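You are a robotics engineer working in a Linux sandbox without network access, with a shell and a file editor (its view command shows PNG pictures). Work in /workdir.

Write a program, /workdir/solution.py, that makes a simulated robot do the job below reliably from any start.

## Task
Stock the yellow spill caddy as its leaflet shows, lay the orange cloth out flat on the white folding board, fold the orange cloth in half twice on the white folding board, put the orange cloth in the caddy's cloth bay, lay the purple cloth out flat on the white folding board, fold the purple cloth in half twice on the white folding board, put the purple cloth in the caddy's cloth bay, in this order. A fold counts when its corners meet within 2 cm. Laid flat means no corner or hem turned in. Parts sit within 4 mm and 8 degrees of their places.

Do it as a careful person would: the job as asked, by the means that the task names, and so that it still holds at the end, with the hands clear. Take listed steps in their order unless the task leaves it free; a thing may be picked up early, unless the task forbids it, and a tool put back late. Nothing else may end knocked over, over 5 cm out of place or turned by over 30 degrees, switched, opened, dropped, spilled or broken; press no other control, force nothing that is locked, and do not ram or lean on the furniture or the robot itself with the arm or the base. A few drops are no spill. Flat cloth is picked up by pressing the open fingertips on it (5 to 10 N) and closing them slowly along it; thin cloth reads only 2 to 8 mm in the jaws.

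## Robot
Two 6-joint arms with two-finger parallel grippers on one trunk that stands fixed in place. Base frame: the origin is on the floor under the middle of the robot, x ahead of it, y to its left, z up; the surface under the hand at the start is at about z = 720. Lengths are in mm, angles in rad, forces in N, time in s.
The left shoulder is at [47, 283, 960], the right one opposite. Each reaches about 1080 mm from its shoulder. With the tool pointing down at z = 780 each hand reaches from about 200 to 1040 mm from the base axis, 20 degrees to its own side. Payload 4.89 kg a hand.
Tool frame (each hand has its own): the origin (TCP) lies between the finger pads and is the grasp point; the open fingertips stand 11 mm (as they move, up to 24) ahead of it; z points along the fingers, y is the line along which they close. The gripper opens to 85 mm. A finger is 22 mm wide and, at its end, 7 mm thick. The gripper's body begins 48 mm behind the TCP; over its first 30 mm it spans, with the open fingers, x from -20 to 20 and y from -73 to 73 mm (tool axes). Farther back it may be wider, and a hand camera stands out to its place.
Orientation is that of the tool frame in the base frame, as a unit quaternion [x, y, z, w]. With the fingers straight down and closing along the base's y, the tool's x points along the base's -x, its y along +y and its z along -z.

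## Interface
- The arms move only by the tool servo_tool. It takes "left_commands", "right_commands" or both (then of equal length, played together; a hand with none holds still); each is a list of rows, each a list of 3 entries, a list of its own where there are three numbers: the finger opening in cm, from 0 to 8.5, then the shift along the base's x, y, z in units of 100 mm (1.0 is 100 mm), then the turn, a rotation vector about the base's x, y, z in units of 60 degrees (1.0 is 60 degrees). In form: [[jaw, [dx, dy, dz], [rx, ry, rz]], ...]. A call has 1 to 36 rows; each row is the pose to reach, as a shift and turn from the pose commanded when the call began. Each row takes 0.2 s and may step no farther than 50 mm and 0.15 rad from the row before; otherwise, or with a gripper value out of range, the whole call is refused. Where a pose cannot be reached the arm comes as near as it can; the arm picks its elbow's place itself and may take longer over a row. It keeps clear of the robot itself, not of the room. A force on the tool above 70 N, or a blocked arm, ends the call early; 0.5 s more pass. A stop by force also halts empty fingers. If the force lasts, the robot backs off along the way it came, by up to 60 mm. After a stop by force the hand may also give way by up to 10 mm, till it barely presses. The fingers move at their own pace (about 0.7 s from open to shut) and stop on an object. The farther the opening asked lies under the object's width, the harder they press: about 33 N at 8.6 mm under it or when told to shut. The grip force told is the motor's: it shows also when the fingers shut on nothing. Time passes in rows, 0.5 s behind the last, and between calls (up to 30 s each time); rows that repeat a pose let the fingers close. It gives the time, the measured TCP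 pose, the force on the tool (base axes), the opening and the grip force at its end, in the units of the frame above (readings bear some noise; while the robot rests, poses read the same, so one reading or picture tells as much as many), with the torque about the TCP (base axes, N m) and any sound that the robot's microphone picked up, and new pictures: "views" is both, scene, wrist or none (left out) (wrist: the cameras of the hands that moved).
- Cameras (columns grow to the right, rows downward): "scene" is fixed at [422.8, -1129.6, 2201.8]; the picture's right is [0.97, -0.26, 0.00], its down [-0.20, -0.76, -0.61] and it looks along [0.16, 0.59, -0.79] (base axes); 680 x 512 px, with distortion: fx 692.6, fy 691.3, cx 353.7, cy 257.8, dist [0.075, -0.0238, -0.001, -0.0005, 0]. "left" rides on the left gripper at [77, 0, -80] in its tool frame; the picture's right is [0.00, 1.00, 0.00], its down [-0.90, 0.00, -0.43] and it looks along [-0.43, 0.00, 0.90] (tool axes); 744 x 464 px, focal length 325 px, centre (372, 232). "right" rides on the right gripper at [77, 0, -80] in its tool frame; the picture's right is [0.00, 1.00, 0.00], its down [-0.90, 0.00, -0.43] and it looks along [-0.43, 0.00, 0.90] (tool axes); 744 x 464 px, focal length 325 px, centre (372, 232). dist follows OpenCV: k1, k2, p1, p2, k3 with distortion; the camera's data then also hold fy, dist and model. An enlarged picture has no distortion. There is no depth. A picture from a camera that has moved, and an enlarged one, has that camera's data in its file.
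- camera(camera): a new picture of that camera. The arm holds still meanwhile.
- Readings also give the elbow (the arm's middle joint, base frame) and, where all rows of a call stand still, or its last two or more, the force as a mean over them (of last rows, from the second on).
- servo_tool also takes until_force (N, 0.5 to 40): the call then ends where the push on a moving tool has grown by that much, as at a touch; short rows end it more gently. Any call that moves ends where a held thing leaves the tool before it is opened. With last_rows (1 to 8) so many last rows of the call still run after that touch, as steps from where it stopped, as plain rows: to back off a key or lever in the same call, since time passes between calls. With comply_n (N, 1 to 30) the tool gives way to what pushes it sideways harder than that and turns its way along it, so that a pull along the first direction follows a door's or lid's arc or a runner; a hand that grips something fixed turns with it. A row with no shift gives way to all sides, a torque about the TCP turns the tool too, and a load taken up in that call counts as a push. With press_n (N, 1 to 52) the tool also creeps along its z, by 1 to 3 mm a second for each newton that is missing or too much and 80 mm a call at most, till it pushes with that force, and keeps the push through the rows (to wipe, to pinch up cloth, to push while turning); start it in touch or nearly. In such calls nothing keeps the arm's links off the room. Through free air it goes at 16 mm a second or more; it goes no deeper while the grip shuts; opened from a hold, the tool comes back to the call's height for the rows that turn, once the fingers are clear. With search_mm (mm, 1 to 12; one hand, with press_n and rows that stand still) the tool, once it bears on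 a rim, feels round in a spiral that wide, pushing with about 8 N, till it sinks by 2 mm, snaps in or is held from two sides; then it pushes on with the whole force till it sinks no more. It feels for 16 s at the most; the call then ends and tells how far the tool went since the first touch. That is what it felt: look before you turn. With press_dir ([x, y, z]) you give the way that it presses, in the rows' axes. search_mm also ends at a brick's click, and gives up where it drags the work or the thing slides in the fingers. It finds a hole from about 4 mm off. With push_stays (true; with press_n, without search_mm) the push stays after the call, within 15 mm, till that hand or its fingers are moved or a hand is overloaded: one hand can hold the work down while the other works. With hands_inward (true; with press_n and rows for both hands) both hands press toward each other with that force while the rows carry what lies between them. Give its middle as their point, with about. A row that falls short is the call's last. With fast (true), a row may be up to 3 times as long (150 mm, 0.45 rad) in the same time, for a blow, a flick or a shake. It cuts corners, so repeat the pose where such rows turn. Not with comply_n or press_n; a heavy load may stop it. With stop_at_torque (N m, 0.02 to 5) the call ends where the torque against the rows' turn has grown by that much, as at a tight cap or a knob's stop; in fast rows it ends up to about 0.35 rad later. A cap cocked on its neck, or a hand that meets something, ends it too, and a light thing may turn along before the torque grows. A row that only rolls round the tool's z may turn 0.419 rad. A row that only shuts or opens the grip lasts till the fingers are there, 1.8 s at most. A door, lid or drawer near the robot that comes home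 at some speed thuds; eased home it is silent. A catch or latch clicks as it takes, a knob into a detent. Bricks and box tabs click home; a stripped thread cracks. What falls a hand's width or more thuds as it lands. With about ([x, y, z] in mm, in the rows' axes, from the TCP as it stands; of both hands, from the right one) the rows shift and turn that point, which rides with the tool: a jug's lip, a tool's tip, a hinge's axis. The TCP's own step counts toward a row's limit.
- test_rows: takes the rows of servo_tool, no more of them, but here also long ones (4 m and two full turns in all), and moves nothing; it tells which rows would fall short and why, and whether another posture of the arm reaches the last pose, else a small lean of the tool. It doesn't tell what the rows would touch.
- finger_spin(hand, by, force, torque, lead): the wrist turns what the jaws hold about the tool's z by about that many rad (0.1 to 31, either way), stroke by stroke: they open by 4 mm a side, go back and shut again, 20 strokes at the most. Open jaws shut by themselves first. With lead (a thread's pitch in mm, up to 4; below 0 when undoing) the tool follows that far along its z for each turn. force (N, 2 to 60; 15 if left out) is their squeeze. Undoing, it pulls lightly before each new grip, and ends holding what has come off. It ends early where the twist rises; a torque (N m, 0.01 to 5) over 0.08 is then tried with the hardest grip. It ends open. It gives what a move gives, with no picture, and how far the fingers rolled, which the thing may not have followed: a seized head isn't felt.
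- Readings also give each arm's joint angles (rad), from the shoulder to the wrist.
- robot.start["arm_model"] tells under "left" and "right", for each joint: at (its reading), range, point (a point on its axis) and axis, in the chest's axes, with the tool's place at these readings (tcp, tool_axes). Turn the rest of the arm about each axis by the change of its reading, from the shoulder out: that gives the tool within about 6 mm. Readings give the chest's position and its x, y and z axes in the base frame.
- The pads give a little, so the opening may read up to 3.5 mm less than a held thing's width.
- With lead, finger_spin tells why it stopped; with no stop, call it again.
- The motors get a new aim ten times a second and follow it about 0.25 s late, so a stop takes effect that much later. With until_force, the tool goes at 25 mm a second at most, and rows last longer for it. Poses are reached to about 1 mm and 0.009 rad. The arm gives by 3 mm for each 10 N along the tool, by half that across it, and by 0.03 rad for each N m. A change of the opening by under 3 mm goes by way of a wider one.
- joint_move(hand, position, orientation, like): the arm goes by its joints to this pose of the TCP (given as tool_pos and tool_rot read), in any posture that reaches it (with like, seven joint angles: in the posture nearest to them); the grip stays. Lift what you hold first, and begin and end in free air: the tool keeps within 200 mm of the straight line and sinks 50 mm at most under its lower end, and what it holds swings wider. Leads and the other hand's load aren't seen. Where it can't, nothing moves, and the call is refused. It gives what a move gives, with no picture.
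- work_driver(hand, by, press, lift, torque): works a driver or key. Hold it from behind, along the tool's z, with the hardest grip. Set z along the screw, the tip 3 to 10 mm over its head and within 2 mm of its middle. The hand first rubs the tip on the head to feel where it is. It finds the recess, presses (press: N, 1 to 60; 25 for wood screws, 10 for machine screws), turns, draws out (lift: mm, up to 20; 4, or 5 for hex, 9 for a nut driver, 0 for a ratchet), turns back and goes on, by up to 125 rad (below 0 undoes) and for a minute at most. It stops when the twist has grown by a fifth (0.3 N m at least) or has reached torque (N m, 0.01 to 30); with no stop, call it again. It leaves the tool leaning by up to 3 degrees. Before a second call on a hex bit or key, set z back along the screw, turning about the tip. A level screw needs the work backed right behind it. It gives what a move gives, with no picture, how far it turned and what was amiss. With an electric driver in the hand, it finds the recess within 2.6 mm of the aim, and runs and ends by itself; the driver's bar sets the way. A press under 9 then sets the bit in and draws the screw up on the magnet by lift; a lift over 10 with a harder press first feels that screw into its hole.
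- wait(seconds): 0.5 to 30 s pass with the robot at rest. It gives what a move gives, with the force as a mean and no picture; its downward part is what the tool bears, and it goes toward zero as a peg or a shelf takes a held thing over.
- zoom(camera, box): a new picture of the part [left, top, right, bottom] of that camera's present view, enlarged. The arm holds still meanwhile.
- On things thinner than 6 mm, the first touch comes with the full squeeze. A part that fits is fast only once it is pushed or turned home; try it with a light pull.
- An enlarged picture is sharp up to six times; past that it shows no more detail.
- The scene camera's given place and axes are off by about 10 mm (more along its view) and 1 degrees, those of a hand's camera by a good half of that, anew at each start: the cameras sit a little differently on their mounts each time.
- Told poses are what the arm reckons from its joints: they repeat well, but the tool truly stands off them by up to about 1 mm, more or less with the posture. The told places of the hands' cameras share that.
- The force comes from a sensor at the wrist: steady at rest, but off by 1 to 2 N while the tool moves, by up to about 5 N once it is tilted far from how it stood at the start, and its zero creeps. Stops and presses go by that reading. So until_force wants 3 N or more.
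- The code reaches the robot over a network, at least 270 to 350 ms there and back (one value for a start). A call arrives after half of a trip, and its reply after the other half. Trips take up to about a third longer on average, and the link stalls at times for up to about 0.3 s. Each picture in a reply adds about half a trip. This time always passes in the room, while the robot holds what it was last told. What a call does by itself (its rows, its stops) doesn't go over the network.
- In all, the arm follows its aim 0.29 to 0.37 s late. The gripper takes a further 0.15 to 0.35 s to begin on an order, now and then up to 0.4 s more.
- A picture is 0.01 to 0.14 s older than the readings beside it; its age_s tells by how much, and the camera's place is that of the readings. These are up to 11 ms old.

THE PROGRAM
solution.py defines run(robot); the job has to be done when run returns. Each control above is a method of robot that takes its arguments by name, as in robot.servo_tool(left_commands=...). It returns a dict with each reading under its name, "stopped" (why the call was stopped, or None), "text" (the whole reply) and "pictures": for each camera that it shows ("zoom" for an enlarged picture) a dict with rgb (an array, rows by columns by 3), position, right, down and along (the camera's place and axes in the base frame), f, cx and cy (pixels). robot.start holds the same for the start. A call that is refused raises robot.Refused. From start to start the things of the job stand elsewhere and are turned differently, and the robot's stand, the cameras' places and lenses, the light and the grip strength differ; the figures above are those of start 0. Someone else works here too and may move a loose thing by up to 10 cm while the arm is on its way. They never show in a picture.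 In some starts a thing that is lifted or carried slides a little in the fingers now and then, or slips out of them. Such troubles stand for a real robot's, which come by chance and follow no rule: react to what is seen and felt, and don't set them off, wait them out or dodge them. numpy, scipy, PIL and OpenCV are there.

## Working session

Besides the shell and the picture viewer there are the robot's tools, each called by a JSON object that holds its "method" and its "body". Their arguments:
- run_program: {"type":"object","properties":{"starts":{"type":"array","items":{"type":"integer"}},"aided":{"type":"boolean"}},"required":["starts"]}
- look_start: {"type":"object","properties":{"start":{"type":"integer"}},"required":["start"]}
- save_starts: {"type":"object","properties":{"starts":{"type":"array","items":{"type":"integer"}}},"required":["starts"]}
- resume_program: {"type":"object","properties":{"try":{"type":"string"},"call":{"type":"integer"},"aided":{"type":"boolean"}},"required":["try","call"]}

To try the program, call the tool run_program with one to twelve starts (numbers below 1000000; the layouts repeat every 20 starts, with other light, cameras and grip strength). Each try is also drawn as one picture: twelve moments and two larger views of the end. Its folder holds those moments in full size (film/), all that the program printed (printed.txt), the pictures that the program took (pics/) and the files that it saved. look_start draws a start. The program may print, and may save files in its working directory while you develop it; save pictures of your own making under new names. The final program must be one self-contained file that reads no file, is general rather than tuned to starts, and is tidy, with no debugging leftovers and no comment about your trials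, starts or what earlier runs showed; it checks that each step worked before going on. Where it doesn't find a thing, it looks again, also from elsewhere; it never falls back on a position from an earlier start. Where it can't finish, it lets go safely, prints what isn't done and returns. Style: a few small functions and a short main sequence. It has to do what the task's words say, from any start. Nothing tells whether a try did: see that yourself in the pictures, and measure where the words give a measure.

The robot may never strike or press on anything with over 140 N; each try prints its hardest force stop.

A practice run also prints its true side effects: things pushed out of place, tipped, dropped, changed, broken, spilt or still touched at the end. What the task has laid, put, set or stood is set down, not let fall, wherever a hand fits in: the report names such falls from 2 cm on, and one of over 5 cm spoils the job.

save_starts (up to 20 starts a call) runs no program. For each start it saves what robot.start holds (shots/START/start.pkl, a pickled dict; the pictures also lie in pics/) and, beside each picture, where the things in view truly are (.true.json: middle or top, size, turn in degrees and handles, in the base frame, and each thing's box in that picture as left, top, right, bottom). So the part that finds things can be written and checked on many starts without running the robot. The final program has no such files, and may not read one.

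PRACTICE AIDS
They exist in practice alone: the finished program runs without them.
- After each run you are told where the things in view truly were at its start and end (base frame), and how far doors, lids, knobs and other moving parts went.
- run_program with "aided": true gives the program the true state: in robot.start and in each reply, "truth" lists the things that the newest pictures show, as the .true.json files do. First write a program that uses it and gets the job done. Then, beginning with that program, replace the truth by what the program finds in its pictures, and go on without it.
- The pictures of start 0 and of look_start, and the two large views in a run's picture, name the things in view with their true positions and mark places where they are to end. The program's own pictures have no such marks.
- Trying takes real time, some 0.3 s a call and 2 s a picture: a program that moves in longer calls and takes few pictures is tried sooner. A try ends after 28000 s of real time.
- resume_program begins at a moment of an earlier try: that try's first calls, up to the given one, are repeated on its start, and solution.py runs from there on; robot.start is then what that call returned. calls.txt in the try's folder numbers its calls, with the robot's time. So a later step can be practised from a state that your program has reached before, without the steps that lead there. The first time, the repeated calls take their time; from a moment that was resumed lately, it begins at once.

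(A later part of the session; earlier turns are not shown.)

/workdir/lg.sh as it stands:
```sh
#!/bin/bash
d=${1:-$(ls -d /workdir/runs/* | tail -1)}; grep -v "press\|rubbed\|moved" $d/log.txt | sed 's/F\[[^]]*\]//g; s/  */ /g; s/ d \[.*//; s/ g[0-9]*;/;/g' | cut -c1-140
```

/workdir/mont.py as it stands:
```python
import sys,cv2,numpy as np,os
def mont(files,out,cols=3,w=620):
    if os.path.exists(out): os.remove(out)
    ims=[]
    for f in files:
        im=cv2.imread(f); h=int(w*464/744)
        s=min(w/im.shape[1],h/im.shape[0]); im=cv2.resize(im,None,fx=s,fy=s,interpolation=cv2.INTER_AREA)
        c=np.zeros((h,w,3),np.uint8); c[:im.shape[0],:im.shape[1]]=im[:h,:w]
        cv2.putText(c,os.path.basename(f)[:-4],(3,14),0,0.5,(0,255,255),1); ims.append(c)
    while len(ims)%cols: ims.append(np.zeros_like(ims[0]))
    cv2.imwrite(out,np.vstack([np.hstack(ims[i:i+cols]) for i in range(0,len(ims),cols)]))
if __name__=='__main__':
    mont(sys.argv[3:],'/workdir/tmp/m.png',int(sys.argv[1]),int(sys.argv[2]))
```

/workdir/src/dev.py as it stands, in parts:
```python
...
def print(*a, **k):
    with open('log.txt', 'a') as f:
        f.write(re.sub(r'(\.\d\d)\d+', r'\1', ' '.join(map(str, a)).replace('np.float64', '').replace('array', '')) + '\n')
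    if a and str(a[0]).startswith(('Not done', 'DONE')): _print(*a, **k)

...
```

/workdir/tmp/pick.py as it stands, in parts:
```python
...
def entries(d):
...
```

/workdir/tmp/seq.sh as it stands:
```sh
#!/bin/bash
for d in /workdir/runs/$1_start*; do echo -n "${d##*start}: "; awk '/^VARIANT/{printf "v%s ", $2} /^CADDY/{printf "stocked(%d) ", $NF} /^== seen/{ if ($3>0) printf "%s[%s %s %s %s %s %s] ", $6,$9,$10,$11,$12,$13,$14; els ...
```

```bash
cd /workdir; tmp/seq.sh 074; python3 tmp/folds.py 074; grep -h "TROUBLE\|Not done" runs/074*/log.txt | cut -c1-170
```

```text
69: v00 ! ! ! stocked(449) 0.34 fe 0.59 T-92 0.79 S 0.98 Q-8.5 1.0 FOLD 0.53[7 7 270 274 274 278] FOLD 0.27[6 10 10 11 12 12] BAY 0.26[8 9 13 114 115 116] 0.27 S 0.72 T114 0.69 S 0.95 Q15.2 0.97 FOLD 0.51[7 8 267 268 271 272] FOLD 0.27[4 5 8 13 14 15] BAY 0.25[7 19 20 88 90 97] DONE(1200) 0.34 fe 0.31 fe 0.37 fe ! 0.38 fe ! 0.38 T-66 0.42 fe 0.77 T-127 0.61 S 
70: v00 ! stocked(379) 0.34 fe 0.63 S 0.99 Q4.2 1.0 FOLD 0.51[7 9 276 279 279 282] FOLD 0.28[8 8 11 14 18 18] BAY 0.28[7 9 11 11 18 19] DONE(716) 0.34 fe 0.54 fe 0.51 fe 0.71 T59 0.64 T-64 0.69 S 0.84 T-92 0.83 S 0.93 Q-27.3 0.98 Q-9.7 0.98 FOLD 0.52[6 12 268 270 273 276] FOLD 0.28[8 8 9 10 11 11] BAY 0.28[11 39 40 124 159 160] ! 0.28 0.3 T-43 0.32 S 
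71: v00 stocked(261) 0.34 fe 0.65 S 0.99 Q8.8 1.0 FOLD 0.52[5 7 277 277 279 279] FOLD 0.27[6 7 7 9 11 12] BAY 0.26[5 7 8 12 12 16] DONE(617) 0.34 fe 0.31 fe 0.52 T-74 0.64 S 0.96 Q-17.3 1.0 FOLD 0.53[10 11 263 267 274 278] ! 0.54[10 11 266 271 277 282] FOLD 0.28[4 9 11 11 12 18] BAY 0.29[5 17 20 168 183 184] 0.26 T-46 0.27 S 0.66 T159 0.69 S 0.99 Q13.6 1.0 FOLD 0.5[8 18 274 274 277 278] FOLD 
72: v00 stocked(250) 0.34 fe 0.66 S 0.97 FOLD 0.53[6 9 273 274 278 279] FOLD 0.27[6 7 8 12 13 18] BAY 0.27[6 8 10 14 16 20] 0.32 T144 0.36 S 0.53 T-103 0.54 S 0.74 T-88 0.65 S 0.7 T-76 0.71 S 0.95 Q21.0 0.99 Q5.7 0.99 FOLD 0.54[8 10 273 274 274 274] FOLD 0.28[5 8 10 12 12 13] BAY 0.28[6 87 92 92 151 156] 0.31 T-61 0.32 S 0.47 T166 0.47 S 
73: v00 stocked(236) 0.34 fe 0.62 S 0.97 Q5.5 1.0 FOLD 0.52[5 10 271 272 278 279] FOLD 0.28[6 9 9 11 11 15] BAY 0.28[6 6 7 13 14 14] DONE(558) 0.34 fe 0.34 fe 0.39 fe 0.65 T-141 0.76 T-47 0.73 S 0.98 Q7.2 1.0 FOLD 0.51[4 10 274 275 277 278] FOLD 0.27[3 8 9 18 20 22] BAY 0.29[8 9 15 16 16 20] DONE(981) 
74: v00 stocked(246) 0.34 fe 0.65 S 1.0 Q6.6 1.0 FOLD 0.53[5 8 277 279 279 281] FOLD 0.26[5 6 7 9 10 13] BAY 0.27[5 6 9 10 14 17] DONE(552) 0.34 fe 0.49 T-94 0.52 S 0.66 T90 0.65 ! 0.62 S 0.96 Q20.0 1.0 FOLD 0.52[5 12 274 276 278 280] FOLD 0.26[4 4 4 14 16 18] BAY 0.28[5 5 6 190 191 194] 0.26 T162 0.26 S 0.52 T119 0.52 S 0.65 T89 0.63 T56 0.61 S 0.98 Q21.5 0.99 ! 
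75: v00 stocked(243) 0.34 fe 0.63 T-97 0.67 S 1.0 Q-5.1 1.0 FOLD 0.52[7 9 272 272 276 276] FOLD 0.27[2 7 8 9 9 10] BAY 0.27[3 8 8 9 9 9] DONE(591) 0.34 fe 0.48 T-99 0.58 ! 0.57 fe ! 0.61 ! 0.58 T-93 0.63 S 1.0 Q15.4 1.0 FOLD 0.52[5 9 278 279 279 280] FOLD 0.27[2 4 13 13 14 14] BAY 0.27[5 8 11 12 13 13] DONE(1020) 
76: v00 stocked(253) 0.34 fe 0.61 T-93 0.7 S 0.98 Q-22.4 0.97 ! 0.98[263 268 273 279 380 385] C 0.98[267 267 274 276 378 388] FOLD 0.52[6 9 268 273 275 280] FOLD 0.27[6 6 7 9 11 14] BAY 0.26[5 5 9 11 12 15] DONE(667) 0.34 fe 0.33 fe 0.63 T-124 0.66 S 0.99 Q-17.6 1.0 FOLD 0.54[12 16 266 271 272 278] FOLD 0.28[5 8 9 13 18 20] BAY 0.26[9 16 18 149 159 161] 0.28 T-42 0.3 S 0.31 T-162 0.32 S 0.44 T120 0.44 S 0.82 T89 0.72 S 
77: v00 stocked(244) 0.34 fe 0.6 S 0.74 T-92 0.78 S 0.98 Q-21.4 1.0 FOLD 0.54[8 8 273 274 276 277] FOLD 0.28[6 7 14 16 17 17] BAY 0.27[14 14 17 101 111 114] 0.27 T141 0.28 S 0.34 S 0.35 T-139 0.35 S 0.38 T-4 0.38 S 0.41 T-3 0.39 S 0.4 T-1 0.39 S 0.63 T-147 0.64 S 0.94 FOLD 0.49[6 12 264 265 274 275] FOLD 0.26[2 12 14 15 16 16] BAY 
78: v00 stocked(246) 0.34 fe 0.62 S 0.99 Q5.5 1.0 FOLD 0.52[2 6 278 278 279 279] FOLD 0.27[6 7 9 11 14 16] BAY 0.27[4 4 8 12 14 17] DONE(579) 0.34 fe 0.29 fe 0.34 fe 0.66 T-42 0.68 S 0.97 Q-13.9 1.0 FOLD 0.53[4 8 272 273 274 276] FOLD 0.27[3 5 5 6 9 10] BAY 0.27[5 5 6 11 16 16] DONE(988) 
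79: v00 stocked(278) 0.34 fe 0.65 S 0.97 Q5.7 0.98 FOLD 0.51[5 7 275 275 278 278] FOLD 0.28[7 7 8 14 14 15] BAY 0.28[5 5 8 15 16 17] DONE(620) 0.34 fe 0.47 T-106 0.56 S 0.68 T93 0.67 S 0.98 Q12.4 0.99 FOLD 0.53[5 6 276 277 277 278] FOLD 0.27[4 5 5 7 10 12] BAY 0.27[2 8 9 9 11 14] DONE(1066) 
80: v00 stocked(271) 0.34 fe 0.6 T-93 0.56 S 0.72 T-91 0.61 fe 0.73 S 0.99 Q-15.1 1.0 FOLD 0.53[5 11 275 276 277 278] FOLD 0.27[7 10 12 12 16 18] BAY 0.25[5 14 17 128 131 132] DONE(737) 0.34 fe 0.51 fe 0.49 T-54 0.45 fe 0.65 S 0.95 Q13.5 0.98 FOLD 0.51[5 8 271 275 277 281] FOLD 0.27[5 5 9 14 14 15] BAY 0.26[9 82 85 93 152 158] 0.25 D 0.28 fe 0.31 T-65 0.34 S 0.52 T-115 
69 00 O F1 0.97 ['1.9', '1.6'] landed [[-20, 2], [-19, 4]] after [[4, 4], [2, 4]] low moved [[0, 0], [0, 0]] hems 274 274
69 00 O    F2 ['2.4', '2.4'] landed [-24.0, 2.0] after [4.0, 4.0] top [[-1, 2], [9, 6]] low [[-2, 2], [2, -2]] low moved [-4.0, 5.0] max 12
69 00 O        BAY [['2.9']] 13 -> 116
69 00 O F1 0.96 ['1.9', '1.6'] landed [[-22, 6], [-18, -1]] after [[-5, 4], [1, -1]] low moved [[8, 1], [-1, -2]] hems 276 264
69 00 O    F2 ['2.4', '2.4'] landed [-26.0, -4.0] after [-5.0, -2.0] top [[2, -2], [-12, -2]] low [[0, 0], [0, 0]] low moved [11.0, 4.0] max 15
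69 00 O        BAY [['3.1']] 15 -> 97
70 00 O F1 0.98 ['1.7', '2.1'] landed [[-21, 1], [-21, 5]] after [[-7, 3], [3, 3]] low moved [[1, 0], [2, -1]] hems 277 278
70 00 O    F2 ['2.3', '2.3'] landed [-28.0, -2.0] after [-12.0, -4.0] top [[-10, -6], [-14, -2]] low [[-1, -4], [1, 4]] low moved [12.0, 4.0] max 18
70 00 O        BAY [['4.0']] 21 -> 19
70 00 P F1 0.93 ['2.3', '2.1'] landed [[-15, 0], [-22, 8]] after [[2, 3], [2, 6]] low moved [[-10, 8], [3, 6]] hems 271 271
70 00 P    F2 ['2.7', '2.3'] landed [-16.0, 2.0] after [-2.0, 2.0] top [[0, 4], [-6, -1]] low [[0, 5], [0, -5]] low moved [-16.0, -12.0] max 11
70 00 P        BAY [['2.3']] 12 -> 160
71 00 O F1 0.99 ['1.9', '1.9'] landed [[-20, 1], [-20, 3]] after [[-5, 2], [4, 0]] low moved [[-1, 0], [3, 0]] hems 277 277
71 00 O    F2 ['2.4', '2.4'] landed [-24.0, 0.0] after [-5.0, -0.0] top [[-2, 0], [-8, 0]] low [[-1, -2], [1, 2]] low moved [14.0, 4.0] max 12
71 00 O        BAY [['4.1']] 14 -> 16
71 00 P F1 0.97 ['1.9', '1.9'] landed [[-20, 9], [-21, 7]] after [[-1, 11], [9, 5]] low moved [[2, 0], [4, -3]] hems 276 264
71 00 P    F2 ['2.9', '2.4'] landed [-12.0, 8.0] after [6.0, 6.0] top [[8, 10], [4, 2]] low [[-6, 0], [6, 0]] low moved [-11.0, 0.0] max 18
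71 00 P        BAY [['3.1']] 19 -> 184
71 00 P F1 1.00 ['1.9', '1.7'] landed [[-20, 3], [-7, 2]] after [[7, 0], [11, 3]] low moved [[2, -1], [-10, -1]] hems 275 277
72 00 O F1 0.96 ['2.0', '2.0'] landed [[-24, 4], [-18, 2]] after [[-3, 5], [6, 1]] low moved [[2, 3], [0, 0]] hems 279 271
72 00 O    F2 ['2.4', '2.4'] landed [-20.0, 3.0] after [-5.0, 4.0] top [[-2, 2], [-8, 6]] low [[-1, -2], [1, 2]] low moved [20.0, 8.0] max 18
72 00 O        BAY [['4.0']] 20 -> 20
72 00 O F1 0.97 ['2.0', '2.0'] landed [[-17, 3], [-15, 5]] after [[8, 0], [9, -1]] low moved [[21, -2], [-4, -2]] hems 275 272
72 00 O    F2 ['2.9', '2.4'] landed [-22.0, -2.0] after [-1.0, -2.0] top [[4, -6], [-6, 2]] low [[-1, 4], [1, -4]] low moved [8.0, 6.0] max 13
72 00 O        BAY [['2.9']] 14 -> 156
73 00 O F1 1.00 ['1.6', '1.6'] landed [[-20, 5], [-21, 2]] after [[-7, 7], [4, -1]] low moved [[2, -1], [2, 2]] hems 279 274
73 00 O    F2 ['2.5', '2.5'] landed [-26.0, -0.0] after [-4.0, -4.0] top [[0, -4], [-10, -2]] low [[-2, -4], [2, 4]] low moved [6.0, 0.0] max 15
73 00 O        BAY [['3.7']] 16 -> 14
73 00 P F1 1.00 ['1.6', '1.6'] landed [[-23, 2], [-20, 2]] after [[-6, 3], [4, 1]] low moved [[0, 1], [0, 1]] hems 278 275
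73 00 P    F2 ['2.5', '2.5'] landed [-24.0, -0.0] after [2.0, 5.0] top [[8, 8], [-4, 2]] low [[0, -2], [0, 2]] low moved [-2.0, -2.0] max 22
73 00 P        BAY [['4.0']] 22 -> 20
74 00 O F1 0.97 ['2.0', '2.0'] landed [[-23, 0], [-16, 5]] after [[-2, 2], [8, 2]] low moved [[2, 1], [-3, -1]] hems 278 277
74 00 O    F2 ['2.4', '2.4'] landed [-22.0, 3.0] after [-6.0, 1.0] top [[-4, -2], [-6, 4]] low [[0, -2], [0, 2]] low moved [10.0, 5.0] max 13
74 00 O        BAY [['4.0']] 16 -> 17
74 00 P F1 1.00 ['1.6', '2.0'] landed [[-13, 0], [-15, 7]] after [[3, 2], [11, 4]] low moved [[3, 0], [-1, 0]] hems 277 278
74 00 P    F2 ['3.2', '2.4'] landed [-24.0, 6.0] after [-4.0, 6.0] top [[-6, 12], [-2, 0]] low [[-1, 2], [1, -2]] low moved [2.0, 2.0] max 18
74 00 P        BAY [['3.2']] 18 -> 194
75 00 O F1 0.99 ['2.0', '1.5'] landed [[-20, -1], [-19, 5]] after [[2, 0], [-6, 4]] low moved [[1, 1], [1, 0]] hems 272 275
75 00 O    F2 ['2.4', '2.4'] landed [-24.0, 1.0] after [-2.0, 1.0] top [[-2, -3], [-2, 5]] low [[0, 1], [0, -1]] low moved [-10.0, -1.0] max 10
75 00 O        BAY [['3.6']] 12 -> 9
75 00 P F1 1.00 ['1.5', '1.5'] landed [[-21, 2], [-14, 1]] after [[-3, 1], [5, 0]] low moved [[13, -1], [-7, -1]] hems 280 278
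75 00 P    F2 ['2.4', '2.4'] landed [-24.0, -4.0] after [3.0, -0.0] top [[5, 0], [1, -1]] low [[0, -1], [0, 1]] low moved [14.0, 2.0] max 14
75 00 P        BAY [['4.1']] 17 -> 13
76 00 O F1 0.98 ['2.0', '2.0'] landed [[-22, 7], [-21, 9]] after [[0, 7], [3, 5]] low moved [[2, 4], [3, -3]] hems 274 266
76 00 O    F2 ['2.7', '2.7'] landed [-25.0, 2.0] after [8.0, 4.0] top [[5, 4], [10, 4]] low [[-3, 0], [3, 0]] low moved [-6.0, -3.0] max 14
76 00 O        BAY [['4.4']] 17 -> 15
76 00 P F1 0.98 ['2.0', '2.0'] landed [[-22, 3], [-17, 5]] after [[0, 6], [14, 7]] low moved [[1, -2], [-4, -6]] hems 272 268
76 00 P    F2 ['2.7', '2.4'] landed [-11.0, 8.0] after [9.0, 8.0] top [[14, 12], [4, 3]] low [[-2, 2], [2, -2]] low moved [-14.0, -4.0] max 20
76 00 P        BAY [['3.1']] 21 -> 161
77 00 O F1 0.98 ['1.9', '1.9'] landed [[-17, 0], [-18, 4]] after [[7, 1], [6, 3]] low moved [[-2, 1], [2, -3]] hems 268 272
77 00 O    F2 ['2.8', '2.5'] landed [-15.0, 0.0] after [8.0, -2.0] top [[8, 0], [10, -4]] low [[0, 4], [0, -4]] low moved [-7.0, 3.0] max 17
77 00 O        BAY [['2.5']] 17 -> 114
77 00 O F1 0.96 ['1.9', '1.9'] landed [[-13, 12], [-20, -2]] after [[6, 10], [1, 1]] low moved [[1, 1], [8, 4]] hems 275 268
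77 00 O    F2 ['2.5', '2.5'] landed [-19.0, -4.0] after [2.0, -2.0] top [[1, -1], [2, -3]] low [[-6, 1], [6, -1]] low moved [15.0, 4.0] max 16
78 00 O F1 1.00 ['2.0', '2.0'] landed [[-19, -2], [-22, 2]] after [[-5, 0], [1, -1]] low moved [[2, -1], [2, 1]] hems 278 280
78 00 O    F2 ['2.3', '2.3'] landed [-26.0, -2.0] after [-8.0, -2.0] top [[-2, -3], [-14, -2]] low [[0, 2], [0, -2]] low moved [12.0, 5.0] max 16
78 00 O        BAY [['4.0']] 19 -> 17
78 00 P F1 0.98 ['2.0', '1.6'] landed [[-21, 1], [-19, 6]] after [[2, 2], [7, 3]] low moved [[2, 1], [2, -1]] hems 275 272
78 00 P    F2 ['2.3', '2.3'] landed [-25.0, 2.0] after [5.0, 4.0] top [[2, 3], [8, 4]] low [[-1, 1], [1, -1]] low moved [-1.0, 4.0] max 10
78 00 P        BAY [['3.6']] 11 -> 16
79 00 O F1 0.97 ['2.0', '2.0'] landed [[-26, 1], [-19, 3]] after [[-5, 3], [5, 0]] low moved [[8, -1], [0, 1]] hems 277 277
79 00 O    F2 ['2.4', '2.4'] landed [-21.0, 0.0] after [-4.0, -2.0] top [[3, -2], [-11, -3]] low [[-1, -3], [1, 3]] low moved [18.0, 5.0] max 15
79 00 O        BAY [['4.4']] 20 -> 17
79 00 P F1 0.99 ['2.0', '2.0'] landed [[-16, -2], [-17, 3]] after [[4, -1], [-1, 1]] low moved [[2, 4], [1, 2]] hems 277 276
79 00 P    F2 ['2.4', '2.8'] landed [-20.0, 5.0] after [-6.0, 4.0] top [[-9, 4], [-3, 2]] low [[-1, -2], [1, 2]] low moved [14.0, -2.0] max 12
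79 00 P        BAY [['4.0']] 12 -> 14
80 00 O F1 0.98 ['1.7', '2.0'] landed [[-13, -1], [-19, 3]] after [[11, 1], [-1, 2]] low moved [[-9, 3], [3, 2]] hems 277 276
80 00 O    F2 ['2.3', '2.3'] landed [-28.0, -6.0] after [-1.0, -7.0] top [[-8, -10], [6, -4]] low [[0, 5], [0, -5]] low moved [0.0, 4.0] max 18
80 00 O        BAY [['3.2']] 19 -> 132
80 00 P F1 0.98 ['1.7', '1.7'] landed [[-18, -5], [-19, -3]] after [[3, -4], [5, -6]] low moved [[7, 4], [2, 1]] hems 276 272
80 00 P    F2 ['4.1', '2.3'] landed [-26.0, 8.0] after [-0.0, 9.0] top [[5, 5], [-6, 13]] low [[-2, -1], [2, 1]] low moved [-1.0, -4.0] max 15
80 00 P        BAY [['2.3']] 16 -> 158
TROUBLE granule shaker a move was stopped (stopped in row 11 (right hand): the held thing left the tool; the commanded pose is now the measured one) [ 902.1 -440.5  867.5
TROUBLE waste bag tube a move was stopped (stopped in row 12 (right hand): the held thing left the tool; the commanded pose is now the measured one) [ 719.  -429.2  847.4
TROUBLE test strip tube a move was stopped (stopped in row 11 (right hand): the held thing left the tool; the commanded pose is now the measured one) [ 715.1 -372.5  831.
TROUBLE purple cloth the cloth is not in the fingers 1293.5
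TROUBLE purple cloth the cloth is not in the fingers 1318.9
Not done: time cap
TROUBLE glove tube a move was stopped (stopped in row 12 (right hand): the held thing left the tool; the commanded pose is now the measured one) [ 825.  -429.2  847.2] 13
TROUBLE purple cloth a move was stopped (stopped in row 9 (right hand): the held thing left the tool; the commanded pose is now the measured one) 1274.4
Not done: time cap
TROUBLE purple cloth the edge of the cloth was missed or crumpled 906.4
Not done: time cap
Not done: time cap
TROUBLE purple cloth the cloth is not in the fingers 710.0
TROUBLE purple cloth the purple cloth has lost its shape 1397.5
Not done: time cap
TROUBLE purple cloth the cloth is not in the fingers 669.8
TROUBLE purple cloth a pose was out of reach 702.4
TROUBLE purple cloth the cloth is not in the fingers 732.8
TROUBLE orange cloth a move was stopped (stopped in row 2 (right hand): the held thing left the tool; the commanded pose is now the measured one) 432.3
Not done: time cap
Not done: time cap
Not done: time cap
```

```bash
cd /workdir && cat > tmp/bays.py <<'E'
import sys,glob,re,os,cv2,numpy as np
sys.path.insert(0,'tmp')
from pick import entries
np.set_printoptions(linewidth=200)
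rows=[]
for d in sorted(glob.glob(f'runs/{sys.argv[1]}_start*')):
    E=entries(d); pics=sorted(glob.glob(d+'/pics/*.png'),key=lambda f:int(os.path.basename(f).split('_')[0]))
    for a,b in zip(E,E[1:]):
        if b['m']=='CARRY' and a['tag']=='edge':
            f=lambda B: round(np.linalg.norm(B[:,None]-B[None],axis=2).max())
            seg=a['L'][a['line']:b['line']]; w=[re.findall(r' w([\d.]+)',l)[0] for l in seg if 'bitten t' in l]
            front=[l for l in seg if 'front' in l][-1].split('[')[1].split()[0]
            print(a['s'],'P' if a['purple'] else 'O',w,f(a['true']),'->',f(b['true']),'front',front,a['true'].tolist())
            if eval(sys.argv[2],{},dict(bad=f(b['true'])>40,s=a['s'])):
                i=pics.index(a['f']); j=pics.index(b['f']); ims=[]
                for p in (pics[i],pics[i+1],pics[j-5],pics[j]):
                    im=cv2.imread(p)
                    if p==pics[i+1]: im=im[30:330,200:680]
                    im=cv2.resize(im,(440,274)); im=cv2.LUT(im,(255*(np.arange(256)/255)**0.6).astype(np.uint8)); cv2.putText(im,a['s']+' '+w[-1],(2,14),0,0.5,(0,255,255),1); ims.append(im)
                rows.append(np.hstack(ims))
cv2.imwrite('tmp/m.png',np.vstack(rows[int(sys.argv[3]):int(sys.argv[3])+5]))
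E
python3 tmp/bays.py 074 bad 0
```

```text
69 O ['2.9'] 13 -> 116 front 565.5 [[564, -26, 727], [568, -25, 717], [563, -28, 716], [569, -36, 721]]
69 O ['3.1'] 15 -> 97 front 563.4 [[566, -38, 719], [566, -26, 728], [565, -39, 726], [567, -38, 724]]
70 O ['4.0'] 21 -> 19 front 562.9 [[565, -38, 715], [570, -41, 722], [563, -29, 724], [566, -25, 731]]
70 P ['2.3'] 12 -> 160 front 562.9 [[573, -37, 728], [575, -36, 720], [564, -38, 721], [566, -33, 727]]
71 O ['4.1'] 14 -> 16 front 562.1 [[563, -36, 715], [567, -39, 721], [563, -36, 725], [563, -29, 727]]
71 P ['3.1'] 19 -> 184 front 564.7 [[577, -41, 724], [567, -27, 716], [567, -38, 716], [569, -37, 720]]
72 O ['4.0'] 20 -> 20 front 562.5 [[561, -37, 716], [562, -39, 724], [563, -37, 729], [568, -30, 733]]
72 O ['2.9'] 14 -> 156 front 565.1 [[577, -35, 723], [575, -29, 732], [567, -39, 726], [569, -36, 723]]
73 O ['3.7'] 16 -> 14 front 561.2 [[567, -35, 719], [573, -40, 722], [564, -38, 724], [567, -27, 729]]
73 P ['4.0'] 22 -> 20 front 560.3 [[567, -43, 731], [562, -25, 729], [563, -29, 715], [564, -30, 721]]
74 O ['4.0'] 16 -> 17 front 562.9 [[564, -37, 715], [565, -38, 720], [562, -33, 724], [567, -31, 729]]
74 P ['3.2'] 18 -> 194 front 562.5 [[566, -40, 720], [563, -41, 722], [565, -38, 723], [575, -31, 730]]
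75 O ['3.6'] 12 -> 9 front 566. [[561, -36, 727], [567, -38, 717], [565, -39, 719], [570, -37, 725]]
75 P ['4.1'] 17 -> 13 front 560.8 [[564, -40, 732], [562, -33, 735], [564, -33, 718], [566, -34, 721]]
76 O ['4.4'] 17 -> 15 front 562.9 [[563, -34, 724], [563, -26, 709], [560, -31, 715], [564, -38, 721]]
76 P ['3.1'] 21 -> 161 front 564.2 [[579, -44, 726], [566, -31, 716], [563, -37, 722], [568, -39, 724]]
77 O ['2.5'] 17 -> 114 front 562.5 [[566, -36, 732], [571, -28, 719], [564, -28, 717], [562, -37, 729]]
78 O ['4.0'] 19 -> 17 front 565.1 [[566, -40, 718], [569, -38, 724], [564, -35, 727], [566, -24, 728]]
78 P ['3.6'] 11 -> 16 front 565.6 [[566, -31, 723], [565, -28, 716], [563, -31, 720], [567, -38, 721]]
79 O ['4.4'] 20 -> 17 front 560.8 [[566, -38, 713], [569, -40, 721], [563, -41, 723], [563, -27, 730]]
79 P ['4.0'] 12 -> 14 front 562.4 [[566, -40, 720], [563, -38, 721], [566, -36, 723], [568, -29, 725]]
80 O ['3.2'] 19 -> 132 front 561.2 [[556, -25, 724], [572, -33, 719], [563, -32, 716], [563, -38, 721]]
80 P ['2.3'] 16 -> 158 front 565.1 [[567, -33, 727], [564, -30, 728], [571, -35, 728], [578, -23, 729]]
```

View /workdir/tmp/m.png

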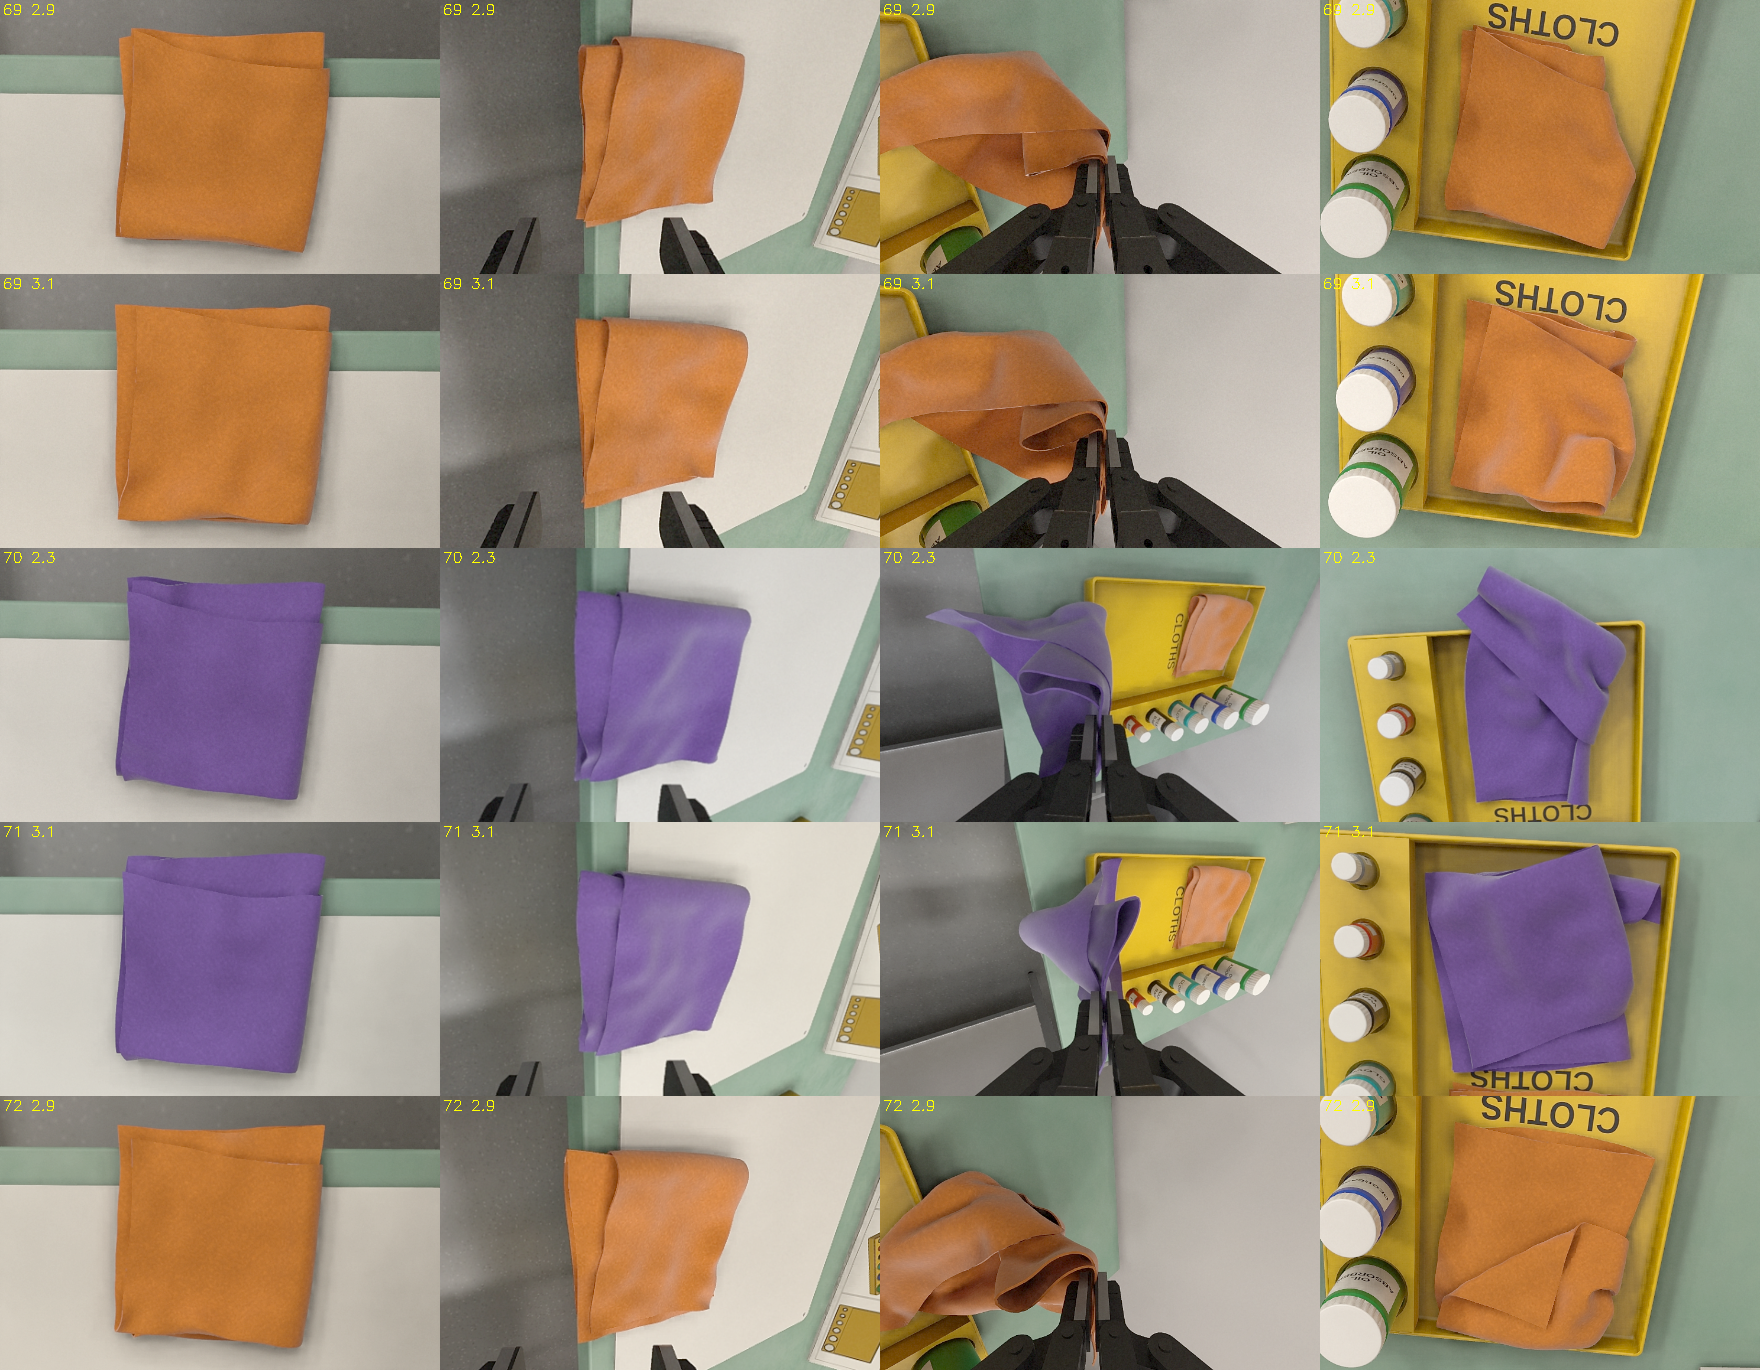

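```bash
cd /workdir && python3 - <<'E'
import sys,glob,os,cv2,numpy as np
sys.path.insert(0,'tmp')
from pick import entries
rows=[]
for s,n in (('69',0),('70',1),('71',1),('74',1),('77',0),('74',0)):
    E=entries('runs/074_start'+s); k=[i for i,e in enumerate(E) if e['m']=='CARRY'][n]
    sq=max(i for i in range(k) if E[i]['m']=='FOLDED'); st=max(i for i in range(sq) if E[i]['m']=='FOLDED'); fl=max(i for i in range(st) if E[i]['tag']=='seen')
    ims=[]
    for i in (fl,st,sq-1,sq,k-1):
        im=cv2.resize(cv2.imread(E[i]['f']),(352,220),interpolation=cv2.INTER_AREA); im=cv2.LUT(im,(255*(np.arange(256)/255)**0.6).astype(np.uint8))
        im=cv2.addWeighted(im,2.5,cv2.GaussianBlur(im,(0,0),3),-1.5,0)
        cv2.putText(im,s,(2,14),0,0.5,(0,255,255),1); ims.append(im)
    rows.append(np.hstack(ims))
cv2.imwrite('tmp/m.png',np.vstack(rows))
E
```

```text
(no output)
```

View /workdir/tmp/m.png

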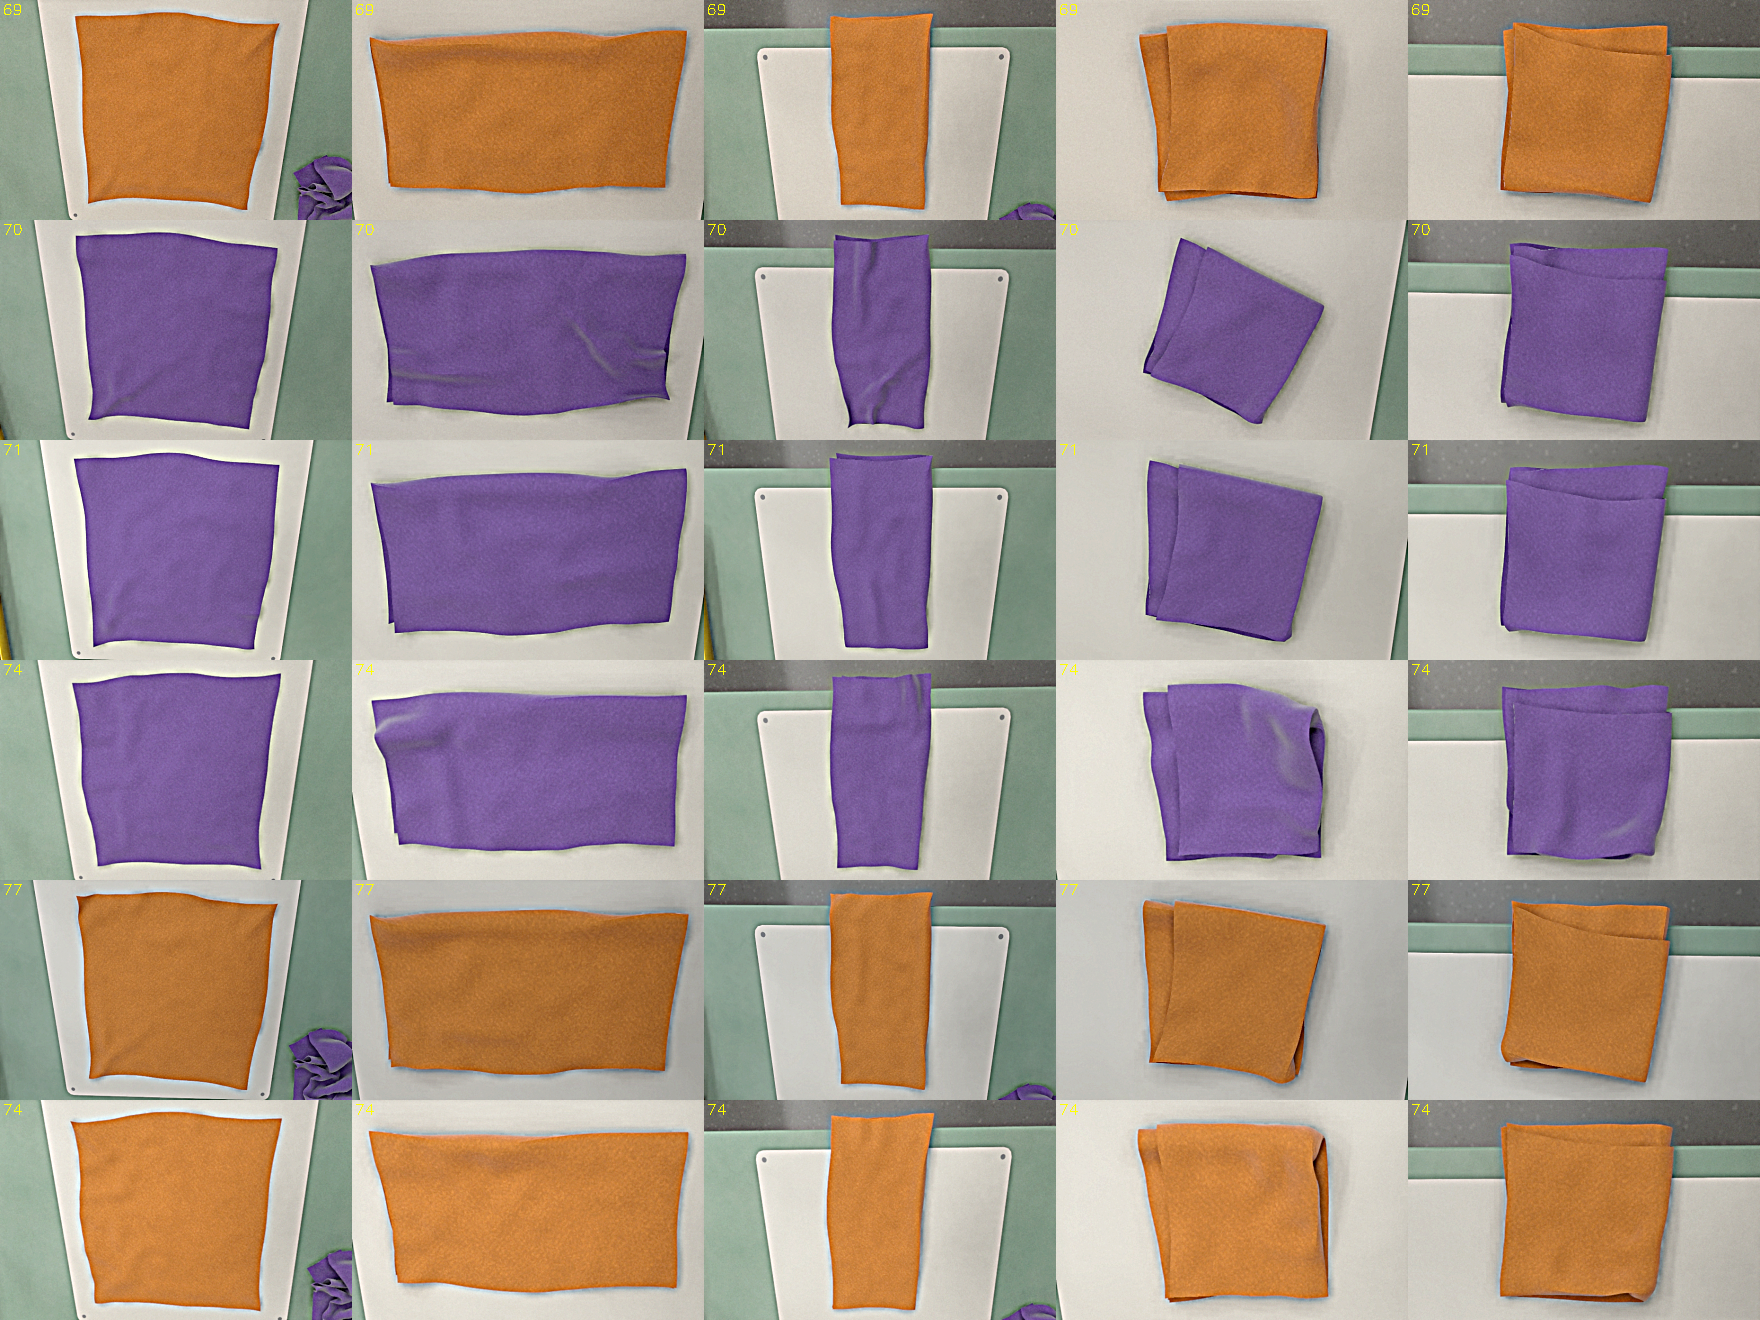

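```bash
cd /workdir && ./lg.sh runs/074_start72 | grep -B3 -A4 -m1 RETRIEVE; echo; grep -A60 "CARRY" runs/074_start70/log.txt | tail -62 | grep -v "peek\|rated\|pairs" | cut -c1-170 | tail -48; python3 - <<'E'
import sys,glob,os,cv2,numpy as np
sys.path.insert(0,'tmp')
from pick import entries
E=entries('runs/074_start72'); a=[e['f'] for e in E if e['m']=='CARRY'][0]
E=entries('runs/074_start70'); b=[e['f'] for e in E if e['m']=='CARRY'][1]
P=sorted(glob.glob('runs/074_start70/pics/*.png'),key=lambda f:int(os.path.basename(f).split('_')[0])); i=P.index(b)
os.system('python3 mont.py 4 440 '+' '.join([a]+P[i-1:i+10]))
E
```

```text
 true [[832, -448, 725], [833, -450, 731], [837, -449, 738], [846, -444, 739]] open 0.27 top 748.0
== seen 7 orange open 0.27 top 748.0 [ 6 8 10 14 16 20]
 rectangle? [147.4 136.9 153.5 137.6] 6.4 1.04
 RETRIEVE [ 940.7 -427.8] 724.0 -45 -6.0
 pinched t=609.4 r [ 940 -429 752] w2.4; 
 true [[760, -51, 726], [705, 42, 725], [783, 29, 724], [825, -128, 724]] open 0.32 top 760.0
== seen 0 orange open 0.32 top 760.0 [ 79 83 101 108 163 208]
 flat? 0.28 [103.4 194.3 80.8 203.1] 46.4 [(109, (5.3)), (88, (1.4)), (99, (1.6)), (93, (4.4))]

== seen 0 purple open 0.64 top 750.0 [135 220 257 264 280 324]
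--
   CARRY
      true [[631, -434, 869], [533, -332, 725], [606, -416, 885], [616, -424, 877]] open 0.18 top 890.0 d [202  35  20 195 196  15]
      true [[736, -432, 827], [612, -421, 721], [691, -416, 855], [705, -425, 846]] open 0.21 top 861.0 d [164  55  37 156 156  19]
      true [[806, -421, 732], [669, -433, 724], [775, -415, 811], [784, -425, 796]] open 0.24 top 811.0 d [138  85  68 138 136  20]
   in bay t=1243.5 r [ 832 -367  761] F[-2  0  1] w2.3 g29; 
      true [[808, -421, 725], [687, -437, 750], [817, -407, 775], [824, -423, 756]] open 0.26 top 775.0 d [125  53  35 136 138  26]
      true [[807, -421, 725], [687, -437, 750], [845, -428, 737], [845, -428, 726]] open 0.28 top 774.0 d [124  40  39 159 160  11]
== seen 7 purple open 0.28 top 774.0 [ 11  39  40 124 159 160]
   rectangle? [197.7 105.  145.8 133.6] 23.1 1.05
   RETRIEVE [ 688.5 -383. ] 720.0 -45 -6.16
   press t=1265.7 r [ 689 -383  749] F[ 0 -1  5] w50.8 g1; 
   rubbed t=1270.3 r [ 692 -383  751] F[7 0 8] w22.9 g26; 
   pinched t=1271.9 r [ 690 -384  751] F[ 5 -2  0] w22.5 g25; 
TROUBLE purple cloth a move was stopped (stopped in row 9 (right hand): the held thing left the tool; the commanded pose is now the measured one) 1274.4
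      true [[766, -378, 725], [702, -457, 726], [804, -393, 731], [797, -388, 725]] open 0.28 top 766.0 d [102  41  33 121 117  10]
== seen 0 purple open 0.28 top 766.0 [ 10  33  41 102 117 121]
   RETRIEVE [ 683.8 -409.9] 724.0 0 -6.0
   press t=1303.5 r [ 685 -411  756] F[0 0 8] w50.8 g1; 
   rubbed t=1313.1 r [ 684 -411  753] F[-1 -1  8] w8.0 g3; 
   pinched t=1315.4 r [ 684 -410  754] F[-1  0  1] w4.0 g24; 
   moved t=1326.4 r [762 -26 818] F[0 0 1] w3.6 g24; 
   moved t=1328.9 r [ 783 -116  754] F[0 1 2] w3.6 g24; 
      true [[666, 18, 751], [828, -111, 726], [842, -25, 728], [694, 42, 738]] open 0.3 top 765.0 d [209 183  39  87 204 163]
== seen 0 purple open 0.3 top 765.0 [ 39  87 163 183 204 209]
   flat? 0.26 [148.2 168.5  37.9 240. ] 51.3 [(98, (1.4)), (63, (3.6)), (99, (0.8)), (114, (1.8))]
   TURN -43
   press t=1347.6 l [759 -74 745] F[0 1 3] w72.0 g0; 
   slid t=1349.0 l [759 -74 745] F[0 1 3] w72.5 g1; 
   slid t=1351.8 l [759  30 744] F[0 1 3] w72.5 g1; 
   slid t=1354.4 l [758  30 744] F[0 1 3] w72.5 g1; 
      true [[747, 160, 748], [775, -63, 726], [844, -14, 726], [784, 161, 732]] open 0.32 top 760.0 d [226 200  40  85 224 185]
== seen 0 purple open 0.32 top 760.0 [ 40  85 185 200 224 226]
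   flat? 0.3 [145.  191.9  42.2 256.9] 42.5 [(102, (1.2)), (50, (6.5)), (86, (2.7)), (109, (1.9))]
   close look [783.9 166.3] [(([776.6, 157.4]), -146, 28, (7.4))]
   close look [796.5 -38.8] []
   press t=1371.9 l [764 131 747] F[-1  1  8] w39.3 g1; r [774 -20 748] F[-2  1  8] w38.4 g1; 
   rubbed t=1374.9 l [765 120 749] F[1 2 8] w4.8 g29; r [774  -9 749] F[-1 -1  7] w3.6 g9; 
   pinched t=1378.7 l [764 120 750] F[0 1 2] w4.8 g29; r [773  -9 750] F[-1  0  1] w3.1 g29; 
   SPREAD far
   moved t=1381.9 l [ 683   95 1066] F[0 1 0] w4.4 g29; r [ 684  -35 1066] F[0 0 0] w3.1 g28; 
   moved t=1386.8 l [ 683  120 1068] F[ 0 -1  0] w4.4 g29; r [ 683  -61 1068] F[0 2 0] w3.1 g29; stopped in row 20 (right hand): the force on the tool changed by as much 
   moved t=1393.2 l [873 118 767] F[0 1 0] w4.4 g29; r [873 -59 766] F[-1  1  1] w3.1 g29; 
   moved t=1394.6 l [896 118 753] F[-1  1  2] w4.8 g29; r [896 -58 752] F[0 1 1] w3.1 g29; 
   press t=1400.0 l [885 108 751] F[1 1 1] w29.6 g0; r [886 -49 751] F[-1  0  1] w30.0 g0; 
   rubbed t=1403.0 l [897 120 746] F[0 0 2] w54.0 g0; r [898 -60 745] F[-1  1  3] w54.4 g0; 
Not done: time cap
```

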